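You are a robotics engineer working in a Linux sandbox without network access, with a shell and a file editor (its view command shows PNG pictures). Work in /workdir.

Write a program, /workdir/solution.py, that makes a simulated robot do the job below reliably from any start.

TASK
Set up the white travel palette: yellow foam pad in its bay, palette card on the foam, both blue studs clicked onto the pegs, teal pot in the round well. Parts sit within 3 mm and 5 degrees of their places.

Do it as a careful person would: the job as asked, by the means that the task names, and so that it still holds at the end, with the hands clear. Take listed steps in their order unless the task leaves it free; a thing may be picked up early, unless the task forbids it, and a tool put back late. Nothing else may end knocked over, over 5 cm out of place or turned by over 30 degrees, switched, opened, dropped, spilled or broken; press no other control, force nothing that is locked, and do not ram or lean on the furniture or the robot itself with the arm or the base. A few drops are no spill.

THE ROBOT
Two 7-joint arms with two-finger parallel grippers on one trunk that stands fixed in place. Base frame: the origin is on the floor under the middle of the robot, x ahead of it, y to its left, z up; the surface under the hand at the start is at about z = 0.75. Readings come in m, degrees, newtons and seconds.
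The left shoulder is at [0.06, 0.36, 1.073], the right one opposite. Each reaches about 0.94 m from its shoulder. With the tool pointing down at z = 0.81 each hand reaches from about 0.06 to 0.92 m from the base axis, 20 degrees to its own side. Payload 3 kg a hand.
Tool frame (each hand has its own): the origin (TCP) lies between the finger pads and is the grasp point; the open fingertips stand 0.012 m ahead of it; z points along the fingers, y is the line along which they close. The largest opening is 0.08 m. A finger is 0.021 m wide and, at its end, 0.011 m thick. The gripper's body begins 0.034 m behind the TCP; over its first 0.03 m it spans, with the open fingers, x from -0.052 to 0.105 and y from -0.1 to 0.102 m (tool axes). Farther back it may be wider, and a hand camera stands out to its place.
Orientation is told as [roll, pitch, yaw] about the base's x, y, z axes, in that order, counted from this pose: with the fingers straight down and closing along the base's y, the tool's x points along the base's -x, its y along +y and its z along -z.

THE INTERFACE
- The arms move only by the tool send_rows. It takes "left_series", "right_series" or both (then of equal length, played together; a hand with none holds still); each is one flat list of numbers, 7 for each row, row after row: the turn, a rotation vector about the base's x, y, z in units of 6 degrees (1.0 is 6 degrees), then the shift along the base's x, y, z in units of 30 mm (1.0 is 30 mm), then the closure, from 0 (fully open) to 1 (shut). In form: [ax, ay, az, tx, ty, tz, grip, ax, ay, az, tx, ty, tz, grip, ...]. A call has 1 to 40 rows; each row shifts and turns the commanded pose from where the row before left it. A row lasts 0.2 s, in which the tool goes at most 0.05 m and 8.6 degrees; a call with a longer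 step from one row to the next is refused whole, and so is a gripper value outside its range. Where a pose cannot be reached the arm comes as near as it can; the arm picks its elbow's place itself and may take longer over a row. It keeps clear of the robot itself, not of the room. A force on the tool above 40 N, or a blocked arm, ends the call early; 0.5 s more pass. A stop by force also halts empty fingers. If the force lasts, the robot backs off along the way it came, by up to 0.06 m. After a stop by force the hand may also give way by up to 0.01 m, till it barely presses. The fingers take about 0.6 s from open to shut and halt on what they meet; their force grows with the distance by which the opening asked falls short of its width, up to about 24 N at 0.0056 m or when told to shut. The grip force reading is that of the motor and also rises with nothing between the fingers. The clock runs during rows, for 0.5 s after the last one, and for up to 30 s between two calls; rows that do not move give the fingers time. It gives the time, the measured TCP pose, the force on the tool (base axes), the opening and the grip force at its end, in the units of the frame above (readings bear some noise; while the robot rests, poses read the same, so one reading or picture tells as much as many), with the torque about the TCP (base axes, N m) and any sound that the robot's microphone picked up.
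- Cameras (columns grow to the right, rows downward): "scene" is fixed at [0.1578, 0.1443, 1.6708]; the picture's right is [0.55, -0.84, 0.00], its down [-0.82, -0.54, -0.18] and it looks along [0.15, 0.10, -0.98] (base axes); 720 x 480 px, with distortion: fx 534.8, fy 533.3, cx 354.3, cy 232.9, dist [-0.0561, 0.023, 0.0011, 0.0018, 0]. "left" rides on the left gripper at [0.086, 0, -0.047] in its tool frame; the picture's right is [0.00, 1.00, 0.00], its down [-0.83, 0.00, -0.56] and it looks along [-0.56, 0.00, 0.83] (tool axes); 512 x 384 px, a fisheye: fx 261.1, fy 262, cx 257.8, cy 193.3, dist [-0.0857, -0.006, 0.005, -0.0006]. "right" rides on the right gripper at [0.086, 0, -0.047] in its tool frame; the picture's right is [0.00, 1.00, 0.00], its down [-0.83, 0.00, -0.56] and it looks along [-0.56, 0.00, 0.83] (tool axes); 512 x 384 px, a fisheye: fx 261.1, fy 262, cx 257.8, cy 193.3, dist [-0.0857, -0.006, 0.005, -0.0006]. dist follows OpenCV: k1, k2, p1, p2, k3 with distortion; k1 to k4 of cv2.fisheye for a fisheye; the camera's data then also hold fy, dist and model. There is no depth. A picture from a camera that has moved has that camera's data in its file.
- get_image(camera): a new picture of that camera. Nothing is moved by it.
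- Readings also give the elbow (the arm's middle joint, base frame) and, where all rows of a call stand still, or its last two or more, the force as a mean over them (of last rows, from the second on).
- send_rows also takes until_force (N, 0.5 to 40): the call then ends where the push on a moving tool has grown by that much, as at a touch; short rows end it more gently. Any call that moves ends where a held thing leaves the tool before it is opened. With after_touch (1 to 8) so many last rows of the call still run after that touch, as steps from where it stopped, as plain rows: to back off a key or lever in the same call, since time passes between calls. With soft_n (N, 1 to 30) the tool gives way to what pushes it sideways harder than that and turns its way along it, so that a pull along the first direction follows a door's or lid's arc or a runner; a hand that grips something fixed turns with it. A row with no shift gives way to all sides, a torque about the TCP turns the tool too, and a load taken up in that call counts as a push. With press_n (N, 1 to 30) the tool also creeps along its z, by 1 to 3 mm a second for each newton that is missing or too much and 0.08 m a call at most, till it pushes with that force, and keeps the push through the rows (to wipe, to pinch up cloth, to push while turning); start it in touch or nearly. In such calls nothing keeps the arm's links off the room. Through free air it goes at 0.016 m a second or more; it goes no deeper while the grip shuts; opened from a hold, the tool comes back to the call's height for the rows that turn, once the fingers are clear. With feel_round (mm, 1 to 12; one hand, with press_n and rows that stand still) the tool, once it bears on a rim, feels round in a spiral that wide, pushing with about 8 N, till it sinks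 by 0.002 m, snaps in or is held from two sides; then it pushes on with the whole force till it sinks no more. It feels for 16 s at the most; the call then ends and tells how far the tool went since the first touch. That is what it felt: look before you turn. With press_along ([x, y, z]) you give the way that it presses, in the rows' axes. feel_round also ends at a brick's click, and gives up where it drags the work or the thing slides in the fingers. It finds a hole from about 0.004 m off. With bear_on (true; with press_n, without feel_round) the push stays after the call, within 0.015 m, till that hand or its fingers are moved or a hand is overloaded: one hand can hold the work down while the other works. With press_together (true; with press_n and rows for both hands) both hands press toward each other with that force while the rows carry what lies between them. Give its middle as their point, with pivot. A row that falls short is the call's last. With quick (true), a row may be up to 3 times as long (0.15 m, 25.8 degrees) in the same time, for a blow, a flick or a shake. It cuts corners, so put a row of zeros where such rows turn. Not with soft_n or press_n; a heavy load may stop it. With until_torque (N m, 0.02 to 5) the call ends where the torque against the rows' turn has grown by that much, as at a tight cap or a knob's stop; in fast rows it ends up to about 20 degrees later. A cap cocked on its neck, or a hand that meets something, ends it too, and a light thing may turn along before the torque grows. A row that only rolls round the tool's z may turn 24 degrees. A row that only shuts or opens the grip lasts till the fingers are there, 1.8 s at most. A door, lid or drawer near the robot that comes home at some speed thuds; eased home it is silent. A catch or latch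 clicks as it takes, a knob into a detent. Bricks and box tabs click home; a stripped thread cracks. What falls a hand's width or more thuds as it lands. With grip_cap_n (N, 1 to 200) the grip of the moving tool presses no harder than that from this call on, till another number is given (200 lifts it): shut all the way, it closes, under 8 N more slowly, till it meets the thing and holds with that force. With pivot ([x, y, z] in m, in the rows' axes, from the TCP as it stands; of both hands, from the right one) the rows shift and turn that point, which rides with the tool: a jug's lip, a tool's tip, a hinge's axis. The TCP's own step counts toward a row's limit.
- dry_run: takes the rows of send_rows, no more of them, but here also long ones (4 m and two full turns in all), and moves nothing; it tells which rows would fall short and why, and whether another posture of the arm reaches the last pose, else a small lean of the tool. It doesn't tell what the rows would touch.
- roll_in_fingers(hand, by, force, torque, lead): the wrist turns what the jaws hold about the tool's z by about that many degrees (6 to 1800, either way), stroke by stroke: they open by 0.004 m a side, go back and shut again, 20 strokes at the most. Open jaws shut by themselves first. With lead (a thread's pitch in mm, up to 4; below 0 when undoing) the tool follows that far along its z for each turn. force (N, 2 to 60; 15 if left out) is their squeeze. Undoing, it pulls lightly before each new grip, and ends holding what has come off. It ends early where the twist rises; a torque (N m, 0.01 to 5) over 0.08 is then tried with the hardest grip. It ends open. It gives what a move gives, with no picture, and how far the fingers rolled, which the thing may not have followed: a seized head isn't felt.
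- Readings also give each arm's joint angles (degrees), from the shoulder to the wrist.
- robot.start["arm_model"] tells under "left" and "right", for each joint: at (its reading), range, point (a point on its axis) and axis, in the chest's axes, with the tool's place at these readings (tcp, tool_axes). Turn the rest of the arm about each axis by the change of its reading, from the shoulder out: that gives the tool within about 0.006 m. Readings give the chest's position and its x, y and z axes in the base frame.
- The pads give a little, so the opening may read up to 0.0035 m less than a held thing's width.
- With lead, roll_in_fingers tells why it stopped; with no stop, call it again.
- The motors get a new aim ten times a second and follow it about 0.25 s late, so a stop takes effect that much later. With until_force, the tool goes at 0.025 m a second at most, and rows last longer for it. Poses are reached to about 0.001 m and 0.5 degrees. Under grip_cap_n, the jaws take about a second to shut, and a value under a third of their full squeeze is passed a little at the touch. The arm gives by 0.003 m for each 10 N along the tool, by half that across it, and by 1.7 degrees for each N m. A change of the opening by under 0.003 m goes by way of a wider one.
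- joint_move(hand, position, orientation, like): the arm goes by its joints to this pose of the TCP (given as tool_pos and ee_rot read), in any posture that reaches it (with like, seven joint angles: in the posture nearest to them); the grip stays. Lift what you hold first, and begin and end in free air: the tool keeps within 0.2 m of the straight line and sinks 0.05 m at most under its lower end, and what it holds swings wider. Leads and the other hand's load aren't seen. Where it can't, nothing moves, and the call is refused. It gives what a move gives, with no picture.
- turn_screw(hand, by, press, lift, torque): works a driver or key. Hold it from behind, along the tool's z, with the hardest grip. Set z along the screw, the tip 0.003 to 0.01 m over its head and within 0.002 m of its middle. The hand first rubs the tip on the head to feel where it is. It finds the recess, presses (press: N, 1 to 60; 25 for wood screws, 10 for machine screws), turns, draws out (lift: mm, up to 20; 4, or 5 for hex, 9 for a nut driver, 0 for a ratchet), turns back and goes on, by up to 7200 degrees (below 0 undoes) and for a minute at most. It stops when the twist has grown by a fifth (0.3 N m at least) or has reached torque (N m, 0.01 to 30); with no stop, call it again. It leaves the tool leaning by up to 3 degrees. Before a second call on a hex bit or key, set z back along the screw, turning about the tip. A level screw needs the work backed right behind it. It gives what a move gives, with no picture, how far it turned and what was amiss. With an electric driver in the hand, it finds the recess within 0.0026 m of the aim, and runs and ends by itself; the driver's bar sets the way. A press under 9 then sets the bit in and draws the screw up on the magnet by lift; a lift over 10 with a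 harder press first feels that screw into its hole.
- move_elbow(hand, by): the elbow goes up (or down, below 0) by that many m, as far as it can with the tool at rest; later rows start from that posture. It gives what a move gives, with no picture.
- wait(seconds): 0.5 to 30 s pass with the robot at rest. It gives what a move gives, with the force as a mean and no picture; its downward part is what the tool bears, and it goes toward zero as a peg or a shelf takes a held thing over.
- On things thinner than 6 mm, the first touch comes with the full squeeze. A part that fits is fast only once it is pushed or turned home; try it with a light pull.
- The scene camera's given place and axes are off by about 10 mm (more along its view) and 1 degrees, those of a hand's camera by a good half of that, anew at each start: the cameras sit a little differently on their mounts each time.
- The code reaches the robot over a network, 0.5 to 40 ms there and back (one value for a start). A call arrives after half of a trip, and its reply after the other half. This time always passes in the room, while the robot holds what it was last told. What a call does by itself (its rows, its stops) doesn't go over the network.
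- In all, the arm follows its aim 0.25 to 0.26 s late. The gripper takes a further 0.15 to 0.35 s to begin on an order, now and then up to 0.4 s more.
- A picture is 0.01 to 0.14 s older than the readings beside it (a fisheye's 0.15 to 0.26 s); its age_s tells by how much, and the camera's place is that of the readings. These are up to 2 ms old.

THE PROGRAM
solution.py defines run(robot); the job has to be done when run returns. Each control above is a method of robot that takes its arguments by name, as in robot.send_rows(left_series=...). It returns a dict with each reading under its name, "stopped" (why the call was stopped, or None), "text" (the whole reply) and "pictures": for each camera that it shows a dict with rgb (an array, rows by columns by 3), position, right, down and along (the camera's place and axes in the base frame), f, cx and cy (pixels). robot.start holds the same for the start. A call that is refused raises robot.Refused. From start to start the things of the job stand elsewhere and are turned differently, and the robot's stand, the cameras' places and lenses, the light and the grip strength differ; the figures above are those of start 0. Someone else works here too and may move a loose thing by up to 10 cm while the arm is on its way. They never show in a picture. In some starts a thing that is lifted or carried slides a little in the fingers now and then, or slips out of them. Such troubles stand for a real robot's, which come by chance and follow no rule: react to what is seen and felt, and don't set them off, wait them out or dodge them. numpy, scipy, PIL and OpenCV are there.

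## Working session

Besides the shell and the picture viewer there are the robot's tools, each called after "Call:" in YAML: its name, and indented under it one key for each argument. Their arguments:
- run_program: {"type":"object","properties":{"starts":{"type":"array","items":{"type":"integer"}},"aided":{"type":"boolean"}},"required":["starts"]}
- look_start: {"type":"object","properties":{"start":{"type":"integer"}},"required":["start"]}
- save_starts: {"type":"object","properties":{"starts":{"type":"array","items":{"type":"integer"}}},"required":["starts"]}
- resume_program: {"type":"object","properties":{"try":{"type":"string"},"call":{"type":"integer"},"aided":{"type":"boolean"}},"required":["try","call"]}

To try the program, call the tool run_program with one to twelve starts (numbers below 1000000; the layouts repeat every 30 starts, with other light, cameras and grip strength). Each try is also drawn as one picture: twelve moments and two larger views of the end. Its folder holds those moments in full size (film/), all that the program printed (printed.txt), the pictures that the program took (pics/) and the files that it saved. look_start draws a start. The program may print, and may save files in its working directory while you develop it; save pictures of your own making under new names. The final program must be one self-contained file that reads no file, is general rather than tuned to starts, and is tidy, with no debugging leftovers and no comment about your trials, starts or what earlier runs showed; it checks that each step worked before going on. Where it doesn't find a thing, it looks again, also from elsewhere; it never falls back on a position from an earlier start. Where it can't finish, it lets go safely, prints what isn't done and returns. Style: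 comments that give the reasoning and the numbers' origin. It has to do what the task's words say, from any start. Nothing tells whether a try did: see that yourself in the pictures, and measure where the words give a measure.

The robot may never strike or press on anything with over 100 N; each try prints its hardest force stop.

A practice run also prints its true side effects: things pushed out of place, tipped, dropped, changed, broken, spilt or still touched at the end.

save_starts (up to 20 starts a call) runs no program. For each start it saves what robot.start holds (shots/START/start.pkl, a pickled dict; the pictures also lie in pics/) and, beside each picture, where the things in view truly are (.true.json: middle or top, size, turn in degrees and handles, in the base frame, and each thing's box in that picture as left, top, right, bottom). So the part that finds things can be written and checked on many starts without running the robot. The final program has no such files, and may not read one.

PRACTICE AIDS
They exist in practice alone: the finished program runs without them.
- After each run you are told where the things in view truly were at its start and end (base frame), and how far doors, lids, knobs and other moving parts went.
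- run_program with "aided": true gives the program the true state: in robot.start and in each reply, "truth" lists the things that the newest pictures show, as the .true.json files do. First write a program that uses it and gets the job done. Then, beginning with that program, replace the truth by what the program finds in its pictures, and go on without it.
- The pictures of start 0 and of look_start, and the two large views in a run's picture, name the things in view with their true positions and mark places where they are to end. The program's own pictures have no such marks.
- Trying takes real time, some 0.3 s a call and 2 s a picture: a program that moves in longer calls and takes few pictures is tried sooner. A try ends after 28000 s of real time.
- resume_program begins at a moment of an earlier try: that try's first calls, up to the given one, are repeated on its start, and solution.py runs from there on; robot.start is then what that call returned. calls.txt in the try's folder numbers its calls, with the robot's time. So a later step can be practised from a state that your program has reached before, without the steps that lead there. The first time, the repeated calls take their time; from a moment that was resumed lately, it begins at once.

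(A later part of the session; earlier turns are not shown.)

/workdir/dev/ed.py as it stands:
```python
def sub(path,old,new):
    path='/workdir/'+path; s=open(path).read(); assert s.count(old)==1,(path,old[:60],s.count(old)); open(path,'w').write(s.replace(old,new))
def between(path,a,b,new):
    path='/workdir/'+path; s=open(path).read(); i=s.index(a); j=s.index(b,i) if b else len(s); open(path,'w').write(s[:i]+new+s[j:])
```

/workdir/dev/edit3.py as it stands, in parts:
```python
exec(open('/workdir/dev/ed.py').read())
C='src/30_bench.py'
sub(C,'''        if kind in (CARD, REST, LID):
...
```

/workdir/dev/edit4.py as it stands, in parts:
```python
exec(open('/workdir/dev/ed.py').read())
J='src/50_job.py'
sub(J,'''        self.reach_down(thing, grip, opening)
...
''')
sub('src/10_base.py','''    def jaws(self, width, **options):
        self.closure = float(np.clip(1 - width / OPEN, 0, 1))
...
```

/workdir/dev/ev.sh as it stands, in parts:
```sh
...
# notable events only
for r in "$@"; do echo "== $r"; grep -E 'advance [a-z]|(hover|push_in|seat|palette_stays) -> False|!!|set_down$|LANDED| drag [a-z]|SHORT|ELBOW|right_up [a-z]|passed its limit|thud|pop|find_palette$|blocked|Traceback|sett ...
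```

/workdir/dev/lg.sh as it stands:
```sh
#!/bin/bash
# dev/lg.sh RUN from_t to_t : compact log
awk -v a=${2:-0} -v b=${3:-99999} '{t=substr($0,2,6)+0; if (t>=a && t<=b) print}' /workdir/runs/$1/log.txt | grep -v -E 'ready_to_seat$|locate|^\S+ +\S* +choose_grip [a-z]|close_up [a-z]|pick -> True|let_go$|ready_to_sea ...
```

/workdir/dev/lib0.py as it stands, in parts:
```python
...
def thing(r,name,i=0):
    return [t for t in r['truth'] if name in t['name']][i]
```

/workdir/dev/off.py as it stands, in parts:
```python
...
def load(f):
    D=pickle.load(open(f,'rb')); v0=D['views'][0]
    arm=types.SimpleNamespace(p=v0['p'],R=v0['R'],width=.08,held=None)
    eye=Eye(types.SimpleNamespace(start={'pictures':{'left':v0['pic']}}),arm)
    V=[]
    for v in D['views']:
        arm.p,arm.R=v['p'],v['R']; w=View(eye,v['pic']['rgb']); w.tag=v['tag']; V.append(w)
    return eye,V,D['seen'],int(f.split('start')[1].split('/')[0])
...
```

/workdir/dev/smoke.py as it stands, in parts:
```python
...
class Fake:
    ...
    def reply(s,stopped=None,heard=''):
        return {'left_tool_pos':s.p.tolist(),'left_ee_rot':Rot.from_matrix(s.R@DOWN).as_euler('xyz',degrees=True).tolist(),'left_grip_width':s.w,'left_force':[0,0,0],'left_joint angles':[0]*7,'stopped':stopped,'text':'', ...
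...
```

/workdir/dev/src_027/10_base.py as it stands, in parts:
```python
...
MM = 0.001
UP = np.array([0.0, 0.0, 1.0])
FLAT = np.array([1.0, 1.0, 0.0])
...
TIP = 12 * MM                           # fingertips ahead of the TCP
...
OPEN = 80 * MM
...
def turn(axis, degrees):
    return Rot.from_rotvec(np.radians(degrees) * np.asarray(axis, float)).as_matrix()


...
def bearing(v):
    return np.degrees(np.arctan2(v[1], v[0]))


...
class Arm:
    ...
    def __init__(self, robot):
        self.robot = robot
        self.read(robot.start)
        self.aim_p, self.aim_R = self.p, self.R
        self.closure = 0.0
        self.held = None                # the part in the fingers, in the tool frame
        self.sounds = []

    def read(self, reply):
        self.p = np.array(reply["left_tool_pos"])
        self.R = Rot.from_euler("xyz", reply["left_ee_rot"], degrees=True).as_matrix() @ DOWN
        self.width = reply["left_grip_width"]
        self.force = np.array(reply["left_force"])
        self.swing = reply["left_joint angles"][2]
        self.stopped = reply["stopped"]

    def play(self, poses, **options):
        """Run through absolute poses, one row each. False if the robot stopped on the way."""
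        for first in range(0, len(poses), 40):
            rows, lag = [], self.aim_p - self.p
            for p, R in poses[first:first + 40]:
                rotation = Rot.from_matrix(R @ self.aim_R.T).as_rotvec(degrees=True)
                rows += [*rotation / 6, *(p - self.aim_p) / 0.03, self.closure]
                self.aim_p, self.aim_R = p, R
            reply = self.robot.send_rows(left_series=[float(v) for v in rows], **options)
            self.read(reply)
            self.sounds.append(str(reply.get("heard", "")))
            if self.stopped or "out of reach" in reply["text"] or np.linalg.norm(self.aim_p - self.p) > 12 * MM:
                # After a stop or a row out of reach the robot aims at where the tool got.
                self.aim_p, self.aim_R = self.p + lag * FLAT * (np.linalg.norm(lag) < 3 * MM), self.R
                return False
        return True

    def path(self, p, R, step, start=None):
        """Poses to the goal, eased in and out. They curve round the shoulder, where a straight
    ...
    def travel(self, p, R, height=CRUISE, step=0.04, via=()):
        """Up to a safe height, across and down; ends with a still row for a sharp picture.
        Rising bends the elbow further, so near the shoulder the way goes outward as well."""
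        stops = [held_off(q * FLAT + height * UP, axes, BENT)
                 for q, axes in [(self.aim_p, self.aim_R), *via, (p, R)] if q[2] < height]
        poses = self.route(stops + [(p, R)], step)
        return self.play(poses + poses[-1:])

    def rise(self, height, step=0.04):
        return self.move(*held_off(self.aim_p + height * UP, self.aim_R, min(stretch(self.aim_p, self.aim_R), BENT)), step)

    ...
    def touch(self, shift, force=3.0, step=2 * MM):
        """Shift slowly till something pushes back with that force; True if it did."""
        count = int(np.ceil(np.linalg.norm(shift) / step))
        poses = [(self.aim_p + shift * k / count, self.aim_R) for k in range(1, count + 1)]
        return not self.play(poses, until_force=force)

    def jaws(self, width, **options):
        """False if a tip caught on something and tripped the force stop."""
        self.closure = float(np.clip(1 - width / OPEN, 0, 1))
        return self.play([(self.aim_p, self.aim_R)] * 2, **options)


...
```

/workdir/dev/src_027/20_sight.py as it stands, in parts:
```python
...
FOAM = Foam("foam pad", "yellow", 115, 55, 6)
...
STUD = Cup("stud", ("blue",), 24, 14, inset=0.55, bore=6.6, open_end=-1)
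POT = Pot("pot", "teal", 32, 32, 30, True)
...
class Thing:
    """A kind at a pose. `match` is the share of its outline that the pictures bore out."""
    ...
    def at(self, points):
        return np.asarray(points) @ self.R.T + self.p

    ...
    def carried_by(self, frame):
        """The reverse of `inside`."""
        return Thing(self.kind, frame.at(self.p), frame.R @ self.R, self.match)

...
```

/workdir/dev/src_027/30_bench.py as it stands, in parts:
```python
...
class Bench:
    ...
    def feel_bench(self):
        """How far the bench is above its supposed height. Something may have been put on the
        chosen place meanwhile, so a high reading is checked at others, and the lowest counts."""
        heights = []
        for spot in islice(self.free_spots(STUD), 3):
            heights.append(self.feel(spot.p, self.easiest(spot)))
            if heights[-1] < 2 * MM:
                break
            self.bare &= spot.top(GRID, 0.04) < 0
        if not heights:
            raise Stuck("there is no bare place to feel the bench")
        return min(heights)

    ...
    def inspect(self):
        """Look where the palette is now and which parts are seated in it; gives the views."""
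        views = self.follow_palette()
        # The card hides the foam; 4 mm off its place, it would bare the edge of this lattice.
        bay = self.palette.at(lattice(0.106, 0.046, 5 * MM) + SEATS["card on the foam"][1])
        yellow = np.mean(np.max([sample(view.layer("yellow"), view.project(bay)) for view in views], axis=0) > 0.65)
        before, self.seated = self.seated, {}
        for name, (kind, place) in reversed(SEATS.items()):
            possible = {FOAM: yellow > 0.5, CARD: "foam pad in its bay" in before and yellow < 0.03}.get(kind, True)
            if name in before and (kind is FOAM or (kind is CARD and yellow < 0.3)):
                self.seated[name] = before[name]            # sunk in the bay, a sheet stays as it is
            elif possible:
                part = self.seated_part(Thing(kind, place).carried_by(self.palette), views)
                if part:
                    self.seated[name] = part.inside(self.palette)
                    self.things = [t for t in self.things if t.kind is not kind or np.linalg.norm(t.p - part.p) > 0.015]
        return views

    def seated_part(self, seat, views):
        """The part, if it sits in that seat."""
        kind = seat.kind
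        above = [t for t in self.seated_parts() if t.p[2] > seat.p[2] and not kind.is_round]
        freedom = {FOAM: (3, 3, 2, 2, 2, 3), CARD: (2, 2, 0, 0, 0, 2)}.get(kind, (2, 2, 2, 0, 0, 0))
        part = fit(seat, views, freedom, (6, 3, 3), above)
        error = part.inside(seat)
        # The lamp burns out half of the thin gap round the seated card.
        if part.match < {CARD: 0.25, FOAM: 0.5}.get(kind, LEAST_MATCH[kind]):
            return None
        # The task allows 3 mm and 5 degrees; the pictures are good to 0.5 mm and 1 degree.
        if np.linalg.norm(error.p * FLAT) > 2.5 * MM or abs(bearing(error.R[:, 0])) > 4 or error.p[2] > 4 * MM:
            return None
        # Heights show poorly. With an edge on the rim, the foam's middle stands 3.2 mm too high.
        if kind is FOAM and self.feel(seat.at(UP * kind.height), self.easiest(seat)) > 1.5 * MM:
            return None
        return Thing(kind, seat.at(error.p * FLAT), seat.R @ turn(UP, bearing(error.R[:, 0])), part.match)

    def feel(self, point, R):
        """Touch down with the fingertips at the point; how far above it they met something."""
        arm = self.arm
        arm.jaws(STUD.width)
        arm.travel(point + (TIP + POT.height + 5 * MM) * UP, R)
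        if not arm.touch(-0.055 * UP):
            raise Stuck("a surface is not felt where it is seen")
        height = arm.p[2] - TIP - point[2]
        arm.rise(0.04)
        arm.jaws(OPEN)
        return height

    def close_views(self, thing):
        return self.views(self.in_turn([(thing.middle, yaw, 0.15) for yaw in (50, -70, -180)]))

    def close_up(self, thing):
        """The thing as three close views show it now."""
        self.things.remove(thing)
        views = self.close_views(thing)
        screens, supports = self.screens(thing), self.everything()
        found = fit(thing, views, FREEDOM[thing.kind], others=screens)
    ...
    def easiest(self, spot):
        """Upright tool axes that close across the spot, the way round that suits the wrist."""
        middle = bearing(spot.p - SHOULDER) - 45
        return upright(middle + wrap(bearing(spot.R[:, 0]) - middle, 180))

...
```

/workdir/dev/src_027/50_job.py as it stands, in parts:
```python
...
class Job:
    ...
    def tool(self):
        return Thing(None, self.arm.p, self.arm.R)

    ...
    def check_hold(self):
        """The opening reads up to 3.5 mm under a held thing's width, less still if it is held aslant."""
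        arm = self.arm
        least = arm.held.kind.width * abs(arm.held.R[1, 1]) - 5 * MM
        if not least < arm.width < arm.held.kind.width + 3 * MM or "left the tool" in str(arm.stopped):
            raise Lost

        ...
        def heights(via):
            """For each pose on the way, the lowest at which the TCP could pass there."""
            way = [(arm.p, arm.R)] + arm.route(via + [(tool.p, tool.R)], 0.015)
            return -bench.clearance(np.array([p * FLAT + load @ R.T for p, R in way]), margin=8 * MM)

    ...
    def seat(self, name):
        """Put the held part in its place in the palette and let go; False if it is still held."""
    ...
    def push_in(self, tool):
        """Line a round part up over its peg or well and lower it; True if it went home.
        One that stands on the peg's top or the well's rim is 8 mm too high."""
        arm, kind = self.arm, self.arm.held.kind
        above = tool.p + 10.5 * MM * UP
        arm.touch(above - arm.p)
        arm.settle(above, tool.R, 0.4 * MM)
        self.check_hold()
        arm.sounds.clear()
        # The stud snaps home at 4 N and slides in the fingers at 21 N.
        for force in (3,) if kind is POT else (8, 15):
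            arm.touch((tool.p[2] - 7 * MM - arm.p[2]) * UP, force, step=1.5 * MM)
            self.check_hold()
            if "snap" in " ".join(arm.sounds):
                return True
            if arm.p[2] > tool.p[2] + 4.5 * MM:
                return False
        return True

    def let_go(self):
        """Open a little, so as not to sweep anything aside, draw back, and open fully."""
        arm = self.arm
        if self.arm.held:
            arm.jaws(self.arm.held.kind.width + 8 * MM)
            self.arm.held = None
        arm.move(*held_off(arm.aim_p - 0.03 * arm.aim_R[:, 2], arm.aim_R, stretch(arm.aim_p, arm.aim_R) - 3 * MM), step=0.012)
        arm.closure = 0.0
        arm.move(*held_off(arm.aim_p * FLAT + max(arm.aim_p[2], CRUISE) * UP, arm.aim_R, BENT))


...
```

```bash
cd /workdir && for s in 200 198; do echo == $s; grep -E 'XX|snap|pop' runs/028_start$s/log.txt | sed -E 's/ +/ /g; s/^\[ ?[0-9.]+\] //; s/stopped in row.*muc//; s/0\.([0-9]{3})/\1/g' | cut -c1-150; done
```

```text
== 200
*  snap [575.4 303.9 779.4] [ 1. -0.4 -0.4] w 23.1
*  snap [595.4 177.5 778.9] [0.5 0. 0.4] w 23.1
XX heard ['snap'] [([589, 219, 761], 0), ([575, 304, 772], 0), ([595, 177, 772], 0)]
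XX pull 0 [595.2 177.5 778.9] [ 0.6 -0.6 -1.8] 
XX pull 1 [595.2 177.5 778.9] [ 0.1 -0.2 -3.2] 
* None pop [595.5 177.6 781.9] [ 0.7 -0.1 -0.6] w 23.1
XX pull 2 [595.5 177.6 781.9] [ 0.7 -0.1 -0.6] pop
XX pull 3 [595.3 177.5 781.6] [ 0.5 0.6 -0.7] 
XX pull 4 [595.2 177.6 782.6] [-0.9 0.5 0.8] 
XX pull 5 [595.1 177.5 783.5] [ 0.8 0.8 -0.2] 
XX pull 6 [595.3 177.6 784.4] [-0.1 -0.2 -0.2] 
XX [([589, 219, 761], 0), ([575, 304, 772], 0), ([595, 178, 778], 0)]
XX push 0 [595.2 177.5 783.3] [ 0.6 0.3 -0.1] 
XX push 1 [595.3 177.5 783.5] [ 0.2 1. -0.1] 
XX push 2 [595.3 177.7 782.6] [ 0.4 -0.2 0. ] 
XX push 3 [595.2 177.5 781.3] [ 0. -0.1 0.5] 
XX push 4 [595.2 177.5 781.4] [-1. -0.3 -0.5] 
XX push 5 [595.3 177.6 780.4] [ 0.1 -0.1 0.2] 
* None snap [594.8 177.6 778.8] [-1.4 0.1 -1.1] w 23.1
XX push 6 [594.8 177.6 778.8] [-1.4 0.1 -1.1] snap
XX push 7 [594.8 177.6 778.8] [-1.8 0.9 2.1] 
XX push 8 [594.9 177.6 778.8] [-2.7 -0.6 3.7] 
XX push 9 [594.9 177.6 778.8] [-3.8 0.2 5.4] 
XX push 10 [594.9 177.6 778.8] [-3.4 1.1 8.1] 
XX push 11 [594.9 177.6 778.8] [-2.1 1.4 9. ] 
XX [([589, 219, 761], 0), ([575, 304, 772], 0), ([595, 177, 772], 0)]
XX pull 0 [594.9 177.6 778.8] [-2.2 1.6 7.1] 
XX pull 1 [594.9 177.6 778.8] [-2. 0.5 5.1] 
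XX pull 2 [594.9 177.6 778.8] [-1.8 0.4 5.5] 
XX pull 3 [594.9 177.6 778.8] [-0.1 0.7 2.4] 
XX pull 4 [594.5 177.7 778.8] [ 2.2 -1.7 0.2] 
XX pull 5 [594.3 178.7 779. ] [-0.5 -1.3 -2. ] 
XX pull 6 [595. 178.8 779.1] [-1. 0.9 -1.6] 
* None pop [594.9 178. 781.7] [-0.4 1.2 0.3] w 23.1
XX pull 7 [594.9 178. 781.7] [-0.4 1.2 0.3] pop
XX pull 8 [594.9 178.1 782.7] [0.6 1. 0.3] 
XX pull 9 [594.8 178.1 782.7] [ 0.2 0.1 -0.2] 
XX pull 10 [595.1 178. 783.2] [-2.7 1.1 -1.1] 
XX pull 11 [595.4 177.4 785. ] [-0.9 1.1 0.1] 
XX released [([589, 0.22, 761], 0), ([575, 305, 772], 0), ([595, 179, 773], 0)]
*  snap [595.5 176.3 791.2] [-0.2 -1.1 -0.5] w 3.4
XX tips 3 [595.5 176.3 791.2] [-0.2 -1.1 -0.5] snap [([589, 0.22, 761], 0), ([575, 305, 772], 0), ([595, 178, 772], 0)]
XX tips 8 [595.6 176.6 791.1] [-0.4 -0.1 0.1] [([589, 0.22, 761], 0), ([575, 305, 772], 0), ([595, 178, 772], 0)]
XX tips 15 [595.6 176.8 791.1] [ 0.7 -0.8 -0.4] [([589, 0.22, 761], 0), ([575, 305, 772], 0), ([595, 178, 772], 0)]
XX tips 25 [595.8 177.3 791.1] [-1.2 0.4 1. ] [([589, 0.22, 761], 0), ([575, 305, 772], 0), ([595, 178, 772], 0)]
XX end [([589, 0.22, 761], 0), ([575, 305, 772], 0), ([595, 178, 772], 0)]
== 198
*  snap [639.7 -29.1 778.7] [ 0.8 -0.1 0.3] w 22.9
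*  snap [673.4 94.8 779.5] [ 0.3 -0.8 -0.6] w 23.1
XX heard ['snap'] [([662, 054, 761], 0), ([0.64, -029, 772], 0), ([673, 095, 772], 0)]
XX pull 0 [673.4 94.8 779.5] [-0.4 -0.2 0.6] 
* None pop [673.4 94.7 781.8] [ 0.6 0.5 -0.5] w 23.1
XX pull 1 [673.4 94.7 781.8] [ 0.6 0.5 -0.5] pop
XX pull 2 [673.4 94.9 781.7] [-0.5 -0.2 -0.4] 
XX pull 3 [673.5 95.1 782.6] [ 0. 0.8 -0.5] 
XX pull 4 [673. 95.1 783.9] [ 0.3 -0.4 0.3] 
XX pull 5 [672.7 94.9 784.9] [-0.4 0.2 -0.3] 
XX pull 6 [672.8 94.9 784.9] [-0.4 -0.6 -0.5] 
XX [([662, 054, 761], 0), ([0.64, -029, 772], 0), ([673, 095, 778], 0)]
XX push 0 [672.8 94.9 784.9] [0. 0.1 0.1] 
XX push 1 [673.7 95.2 783.9] [-1.4 -1. -0.2] 
XX push 2 [673.7 95.3 783.6] [-1. -2. 1.4] 
XX push 3 [673.6 95.3 781.6] [-0.5 -1.4 0.1] 
XX push 4 [673.5 95.4 780.4] [ 0.8 -1.1 1. ] 
XX push 5 [673.5 95.3 780.4] [-0.1 -0.4 0.5] 
* None snap [673.4 95.2 779.3] [-1.5 0.5 0.4] w 23.1
XX push 6 [673.4 95.2 779.3] [-1.5 0.5 0.4] snap
XX push 7 [673.4 95.2 779.3] [-1.2 -1.8 1. ] 
XX push 8 [673.4 95.2 779.3] [-1.3 -0.3 4.3] 
XX push 9 [673.4 95.2 779.3] [-3.5 0.5 5.2] 
XX push 10 [673.4 95.2 779.3] [-3.6 0.7 5.4] 
XX push 11 [673.4 95.2 779.3] [-4.5 0.5 8.1] 
XX [([662, 055, 761], 0), ([0.64, -028, 772], 0), ([673, 095, 772], 0)]
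XX pull 0 [673.4 95.2 779.3] [-3.3 0.9 5.2] 
XX pull 1 [673.4 95.2 779.3] [-2.9 0.1 5.4] 
XX pull 2 [673.4 95.2 779.3] [-3.6 0.1 2.8] 
XX pull 3 [673.8 95.2 779.3] [-3.5 0.7 3.4] 
XX pull 4 [673.8 95.2 779.3] [-1.9 -1.1 2.3] 
XX pull 5 [673.7 95.2 779.3] [-0.9 -3.2 0. ] 
XX pull 6 [673.7 95.3 779.3] [ 0.5 0.2 -3.9] 
* None pop [673.3 94.8 781.5] [ 1. 1.9 -1.4] w 23.1
XX pull 7 [673.3 94.8 781.5] [ 1. 1.9 -1.4] pop
XX pull 8 [672.9 94.9 781.9] [0.1 1. 0.5] 
XX pull 9 [672.9 95. 783.3] [ 1.4 0.7 -0.1] 
XX pull 10 [673.2 95.1 784.5] [ 0.1 0.1 -0.7] 
XX pull 11 [673.9 94.6 785.3] [-0.6 0.3 0.6] 
XX released [([662, 055, 761], 0), ([0.64, -028, 772], 0), ([673, 096, 773], 0)]
*  snap [673.8 95.2 791.1] [0. 0.3 0.2] w 4.1
XX tips 3 [673.8 95.2 791.1] [0. 0.3 0.2] snap [([662, 055, 761], 0), ([0.64, -028, 772], 0), ([673, 095, 772], 0)]
XX tips 8 [673.9 95.3 791.1] [-0.6 -0.4 0. ] [([662, 055, 761], 0), ([0.64, -028, 772], 0), ([673, 095, 772], 0)]
XX tips 15 [674. 95.2 791.1] [ 0. -0.3 -0.1] [([662, 055, 761], 0), ([0.64, -028, 772], 0), ([673, 095, 772], 0)]
XX tips 25 [674.2 95.3 791. ] [-6.9 2.7 21.7] [([662, 055, 761], 0), ([0.64, -028, 772], 0), ([673, 095, 772], 0)]
XX end [([662, 055, 761], 0), ([0.64, -028, 772], 0), ([673, 095, 772], 0)]
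```

```bash
cd /workdir
dev/lg.sh 027_start167 59 115 | grep -v -E 'settle|^\S+ (stud|pot|lid|pad rest|cutting)|pictures|fit palette|seated|checkpoint|search|survey' | head -20;  dev/lg.sh 027_start172 59 115 | grep -v -E 'settle|^\S+ (stud|pot|lid|pad rest|cutting)|pictures|fit palette|seated|checkpoint|search|survey' | head -20; dev/lg.sh 027_start171 143 190 | grep -v -E 'settle|^\S+ (stud|pot|lid|pad rest|cutting)|pictures|fit palette|seated|checkpoint|search|survey' | head -12; grep -h 'feel ->' runs/02[67]*/log.txt | awk '{print $NF}' | sort -n | tr '\n' ' '
```

```text
[59.6] feel -> 0.1
[59.6] level 750.1 mount [95.68 -2.89 -57.86] cast [-0.08 0.09]
[59.6] advance foam pad in its bay
[59.6] ELBOW 138.3
[78.4] close_up -> foam pad[406.9 289.5 757.9] y152.5 p3.2 r-9.6 m1.00 ERR[-0.2 -0. -0.2] 0.5
[78.4] choose_grip -> (tool[406.5 287.1 771.2] yaw -28 lean 10.2 st 0.285, 67.0)
[85.6] picture 14
[85.6] fit foam pad[408.2 292.2 758.4] y154.3 p2.9 r-9.7 m0.07 ERR[57.1 37.6 8.3] -5.7
[85.6] !! Lost in pick 
[114.2] foam pad[351.2 254.6 751.2] y159.6 p0.3 r-0.7 m0.93 ERR[0.2 0.5 1.2] -0.4
[114.2] card[567. 263.4 761.9] y142.7 p5.3 r3.9 m1.00 ERR[0. 0.4 0.2] -0.3
[114.2] advance foam pad in its bay
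[59.3] feel -> 0.2
[59.3] level 750.2 mount [79.75 -2.51 -40.34] cast [-0.08 0.1 ]
[59.3] advance foam pad in its bay
[69.8] close_up -> foam pad[689.8 315.5 758.3] y154.0 p0.0 r-17.2 m0.87 ERR[-0.6 -0.3 0.2] 0.0
[69.8] choose_grip -> (tool[681.3 316.3 770. ] yaw -26 lean 11.2 st 0.531, 61.0)
[84.3] picture 14
[84.3] fit foam pad[689.8 315.5 758.3] y154.0 p0.0 r-17.2 m0.00 ERR[43.4 24.7 8.2] -8.0
[84.3] !! Lost in pick 
[113.1] foam pad[645.3 290. 749.3] y161.6 p-0.5 r0.5 m1.00 ERR[-0.8 0. -0.7] -0.4
[113.1] card[734.3 388.1 758.9] y96.0 p-0.2 r20.2 m1.00 ERR[-0.6 0.1 -0.8] -0.0
[113.1] advance foam pad in its bay
[143.2] feel -> -0.2
[143.2] advance card on the foam
[154.5] close_up -> card[794.9 375.1 757.5] y3.5 p7.0 r-0.7 m0.99 ERR[-0.2 0.1 0.8] -0.5
[154.5] choose_grip -> (tool[793.6 375.1 768. ] yaw 3 lean 7.1 st 0.630, 66.0)
[160.1] picture 25
[160.1] fit card[795. 371.8 757.5] y2.7 p7.0 r-0.6 m0.01 ERR[24. -54.2 7.8] -4.3
[160.1] !! Lost in pick 
[188.8] card[770.7 425.9 750.4] y7.4 p-0.1 r0.3 m1.00 ERR[-0.3 -0.1 0.7] 0.4
[188.8] advance card on the foam
-0.5 -0.3 -0.3 -0.3 -0.2 -0.2 -0.2 -0.2 -0.2 -0.2 -0.2 -0.2 -0.1 -0.1 -0.1 -0.1 -0.1 -0.1 -0.1 0.0 0.0 0.0 0.0 0.0 0.0 0.0 0.0 0.0 0.1 0.1 0.1 0.1 0.1 0.1 0.1 0.1 0.1 0.2 0.2 0.2 0.2 0.2 0.2 0.4 29.7 
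```

```bash
cd /workdir && cat > /tmp/p3.py <<'E'
exec(open('/workdir/dev/ed.py').read())
sub('src/10_base.py','''        self.robot = robot
        self.read(robot.start)
        self.aim_p, self.aim_R = self.p, self.R
        self.closure = 0.0
        self.held = None                # the part in the fingers, in the tool frame
        self.sounds = []
''','''        self.robot = robot
        self.closure = 0.0
        self.held = None                # the part in the fingers, in the tool frame
        self.popped = False             # a stud was heard to come off its peg
        self.read(robot.start)
        self.aim_p, self.aim_R = self.p, self.R
''')
sub('src/10_base.py','''        self.stopped = reply["stopped"]
''','''        self.stopped = reply["stopped"]
        self.heard = str(reply.get("heard"))
        self.popped |= "pop" in self.heard
''')
sub('src/10_base.py','''            self.sounds.append(str(reply.get("heard", "")))
''','')
between('src/50_job.py','''        arm.sounds.clear()
''','''    def let_go(self):''','''        # The stud snaps home at 4 N and slides in the fingers at 21 N.
        arm.touch((tool.p[2] - 7 * MM - arm.p[2]) * UP, 3 if kind is POT else 8, step=1.5 * MM)
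        self.check_hold()
        return "snap" in arm.heard or arm.p[2] < tool.p[2] + 4.5 * MM

''')
sub('src/30_bench.py','''                part = self.seated_part(Thing(kind, place).carried_by(self.palette), views)
                if part:
''','''                part = self.seated_part(Thing(kind, place).carried_by(self.palette), views)
                if part and ((name in before and not popped) or self.is_home(part)):
''')
sub('src/30_bench.py','''        before, self.seated = self.seated, {}
''','''        before, self.seated = self.seated, {}
        popped, self.arm.popped = self.arm.popped, False
''')
between('src/30_bench.py','''        # Heights show poorly. With an edge''','''    def close_views(self''','''        return Thing(kind, seat.at(error.p * FLAT), seat.R @ turn(UP, bearing(error.R[:, 0])), part.match)

    def is_home(self, part):
        """Heights show poorly, so they are felt, to 0.5 mm. With an edge on the rim, the foam's
        middle stands 3.2 mm too high. A stud pops off at a pull of just 3 N, as when the fingers
        let go of it, and then stands 1 mm high; the touch is firm enough to click it on again."""
        force = {FOAM: 3, STUD: 8}.get(part.kind)
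        return not force or abs(self.feel(part.at(UP * part.kind.height), self.easiest(part), force)) < MM

    def feel(self, point, R, force=3):
        """Touch down with the fingertips at the point; how far above it they met something.
        They come slowly from above the tallest loose thing."""
        arm = self.arm
        arm.jaws(4 * MM)
        arm.travel(point * FLAT + (self.level + POT.height + TIP + 0.012) * UP, R)
        arm.touch((point[2] + TIP - 0.02 - arm.p[2]) * UP, force)
        height = arm.p[2] - TIP - point[2]
        arm.rise(0.04)
        arm.jaws(OPEN)
        return height

''')
E
python3 /tmp/p3.py && sed -n '/def inspect/,/def close_up/p' src/30_bench.py; sed -n '/def push_in/,/def let_go/p' src/50_job.py; grep -n sounds src/*.py dev/smoke.py dev/log.py
```

```text
    def inspect(self):
        """Look where the palette is now and which parts are seated in it; gives the views."""
        views = self.follow_palette()
        # The card hides the foam; 4 mm off its place, it would bare the edge of this lattice.
        bay = self.palette.at(lattice(0.106, 0.046, 5 * MM) + SEATS["card on the foam"][1])
        yellow = np.mean(np.max([sample(view.layer("yellow"), view.project(bay)) for view in views], axis=0) > 0.65)
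        before, self.seated = self.seated, {}
        popped, self.arm.popped = self.arm.popped, False
        for name, (kind, place) in reversed(SEATS.items()):
            possible = {FOAM: yellow > 0.5, CARD: "foam pad in its bay" in before and yellow < 0.03}.get(kind, True)
            if name in before and (kind is FOAM or (kind is CARD and yellow < 0.3)):
                self.seated[name] = before[name]            # sunk in the bay, a sheet stays as it is
            elif possible:
                part = self.seated_part(Thing(kind, place).carried_by(self.palette), views)
                if part and ((name in before and not popped) or self.is_home(part)):
                    self.seated[name] = part.inside(self.palette)
                    self.things = [t for t in self.things if t.kind is not kind or np.linalg.norm(t.p - part.p) > 0.015]
        return views

    def seated_part(self, seat, views):
        """The part, if it sits in that seat."""
        kind = seat.kind
        above = [t for t in self.seated_parts() if t.p[2] > seat.p[2] and not kind.is_round]
        freedom = {FOAM: (3, 3, 2, 2, 2, 3), CARD: (2, 2, 0, 0, 0, 2)}.get(kind, (2, 2, 2, 0, 0, 0))
        part = fit(seat, views, freedom, (6, 3, 3), above)
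        error = part.inside(seat)
        # The lamp burns out half of the thin gap round the seated card.
        if part.match < {CARD: 0.25, FOAM: 0.5}.get(kind, LEAST_MATCH[kind]):
            return None
        # The task allows 3 mm and 5 degrees; the pictures are good to 0.5 mm and 1 degree.
        if np.linalg.norm(error.p * FLAT) > 2.5 * MM or abs(bearing(error.R[:, 0])) > 4 or error.p[2] > 4 * MM:
            return None
        return Thing(kind, seat.at(error.p * FLAT), seat.R @ turn(UP, bearing(error.R[:, 0])), part.match)

    def is_home(self, part):
        """Heights show poorly, so they are felt, to 0.5 mm. With an edge on the rim, the foam's
        middle stands 3.2 mm too high. A stud pops off at a pull of just 3 N, as when the fingers
        let go of it, and then stands 1 mm high; the touch is firm enough to click it on again."""
        force = {FOAM: 3, STUD: 8}.get(part.kind)
        return not force or abs(self.feel(part.at(UP * part.kind.height), self.easiest(part), force)) < MM

    def feel(self, point, R, force=3):
        """Touch down with the fingertips at the point; how far above it they met something.
        They come slowly from above the tallest loose thing."""
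        arm = self.arm
        arm.jaws(4 * MM)
        arm.travel(point * FLAT + (self.level + POT.height + TIP + 0.012) * UP, R)
        arm.touch((point[2] + TIP - 0.02 - arm.p[2]) * UP, force)
        height = arm.p[2] - TIP - point[2]
        arm.rise(0.04)
        arm.jaws(OPEN)
        return height

    def close_views(self, thing):
        return self.views(self.in_turn([(thing.middle, yaw, 0.15) for yaw in (50, -70, -180)]))

    def close_up(self, thing):
    def push_in(self, tool):
        """Line a round part up over its peg or well and lower it; True if it went home.
        One that stands on the peg's top or the well's rim is 8 mm too high."""
        arm, kind = self.arm, self.arm.held.kind
        above = tool.p + 10.5 * MM * UP
        arm.touch(above - arm.p)
        arm.settle(above, tool.R, 0.4 * MM)
        self.check_hold()
        # The stud snaps home at 4 N and slides in the fingers at 21 N.
        arm.touch((tool.p[2] - 7 * MM - arm.p[2]) * UP, 3 if kind is POT else 8, step=1.5 * MM)
        self.check_hold()
        return "snap" in arm.heard or arm.p[2] < tool.p[2] + 4.5 * MM

    def let_go(self):
```

```bash
cd /workdir && cat > /tmp/p4.py <<'E'
exec(open('/workdir/dev/ed.py').read())
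sub('src/30_bench.py','''        arm.touch((point[2] + TIP - 0.02 - arm.p[2]) * UP, force)''','''        arm.touch(point + (TIP - 0.02) * UP - arm.p, force)''')
sub('src/30_bench.py','''        chosen place meanwhile, so a high reading is checked at others, and the lowest counts."""''','''        chosen place meanwhile, so an unexpected reading is checked at other places."""''')
sub('src/30_bench.py','''            if heights[-1] < 2 * MM:''','''            if abs(heights[-1]) < 2 * MM:''')
sub('src/30_bench.py','''        return min(heights)''','''        return min(heights, key=abs)''')
E
python3 /tmp/p4.py && dev/build.sh dev/log.py && N=260 python3 dev/smoke.py 026_start150 | tail -3; tail -5 /tmp/smoke/log.txt; cat > dev/chk.py <<'E'
# judge aided runs by the last truth seen
import sys,pickle,numpy as np,glob,os
for d in sys.argv[1:]:
    D=pickle.load(open(d+'/data.pkl','rb'))['views']; T=[v['truth'] for v in D if any(a['name']=='travel palette' for a in v['truth'])][-1]
    P=next(a for a in T if a['name']=='travel palette'); y=np.radians(P['yaw']); R=np.array([[np.cos(y),np.sin(y),0],[-np.sin(y),np.cos(y),0],[0,0,1]])
    o=[]
    for n,us,z in(('yellow foam pad',[-22.3],761),('palette card',[-22.3],764.3),('blue press stud',[-86.8,42.2],772),('teal water pot',[78.7],771)):
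        for a in T:
            if a['name']==n:
                l=R@(np.array(a['centre'])-P['centre'])*1000; e=min(np.hypot(l[0]-u,l[1]) for u in us); dz=a['centre'][2]*1000-z
                yw=(a['yaw']-P['yaw']+90)%180-90 if len(us)==1 and z<770 else 0
                o.append(f"{n.split()[-1]} {e:.1f}/{dz:+.0f}"+(f"/{yw:+.0f}°" if yw else '')+(f" t{a['tilt']}" if a['tilt'] else '')+(' BAD' if e>3 or abs(dz)>.6 or abs(yw)>4 else ''))
    print(os.path.basename(d),len(o),' | '.join(o))
E
python3 dev/chk.py runs/027*
```

```text
Not done: foam pad in its bay, card on the foam, stud on the outer peg, stud on the inner peg, pot in the well (dev guard).
pictures 83 robot s 335.9999999999895 real s 166
[ 333.8]       * touch  [341.8 128.6 762.1] [0 0 0] w 4.0
[ 334.8]       jaws 80.0 -> 80.0 at [341.8 128.6 802.1] [0 0 0]
[ 334.8]     feel -> -14.0
[ 334.8]   seated {}
[ 334.8] let_go
027_start149 5 pad 1.0/+0 | card 0.7/-0 | stud 0.4/+1 BAD | stud 0.9/+0 | pot 0.6/+0
027_start160 5 pad 0.7/+0 | card 1.4/-0 | stud 0.3/+0 | stud 0.9/+0 | pot 1.7/+0
027_start162 5 pad 0.1/+0 | card 0.1/-0/+1° | stud 1.1/+0 | stud 0.8/+0 | pot 0.1/+0
027_start167 5 pad 1.3/+0 | card 1.2/-0 | stud 1.2/+0 | stud 0.2/+0 | pot 1.0/+0
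027_start168 5 pad 0.5/+0/+1° | card 1.2/-0 | stud 1.0/+0 | stud 0.7/+0 | pot 1.0/+0
027_start169 5 pad 0.9/+0 | card 0.9/-0 | stud 0.3/+0 | stud 0.8/+0 | pot 0.4/+0
027_start170 5 pad 0.5/+0 | card 0.5/-0 | stud 0.9/+0 | stud 0.8/+0 | pot 0.7/+0
027_start171 5 pad 1.2/+0 | card 1.5/-0 | stud 0.3/+0 | stud 1.6/+0 | pot 0.6/+0
027_start172 5 pad 0.3/+0 | card 1.3/-0 | stud 0.6/+0 | stud 0.4/+0 | pot 0.3/+0
027_start173 5 pad 1.1/+0 | card 0.9/-0/+1° | stud 0.3/+0 | stud 0.9/+0 | pot 0.6/+0
027_start174 5 pad 1.4/+0 | card 0.5/-0 | stud 0.3/+0 | stud 0.9/+0 | pot 0.5/+0
027_start177 5 pad 0.5/+0/-1° | card 1.4/-0 | stud 0.3/+0 | stud 0.9/+0 | pot 1.5/+0
```

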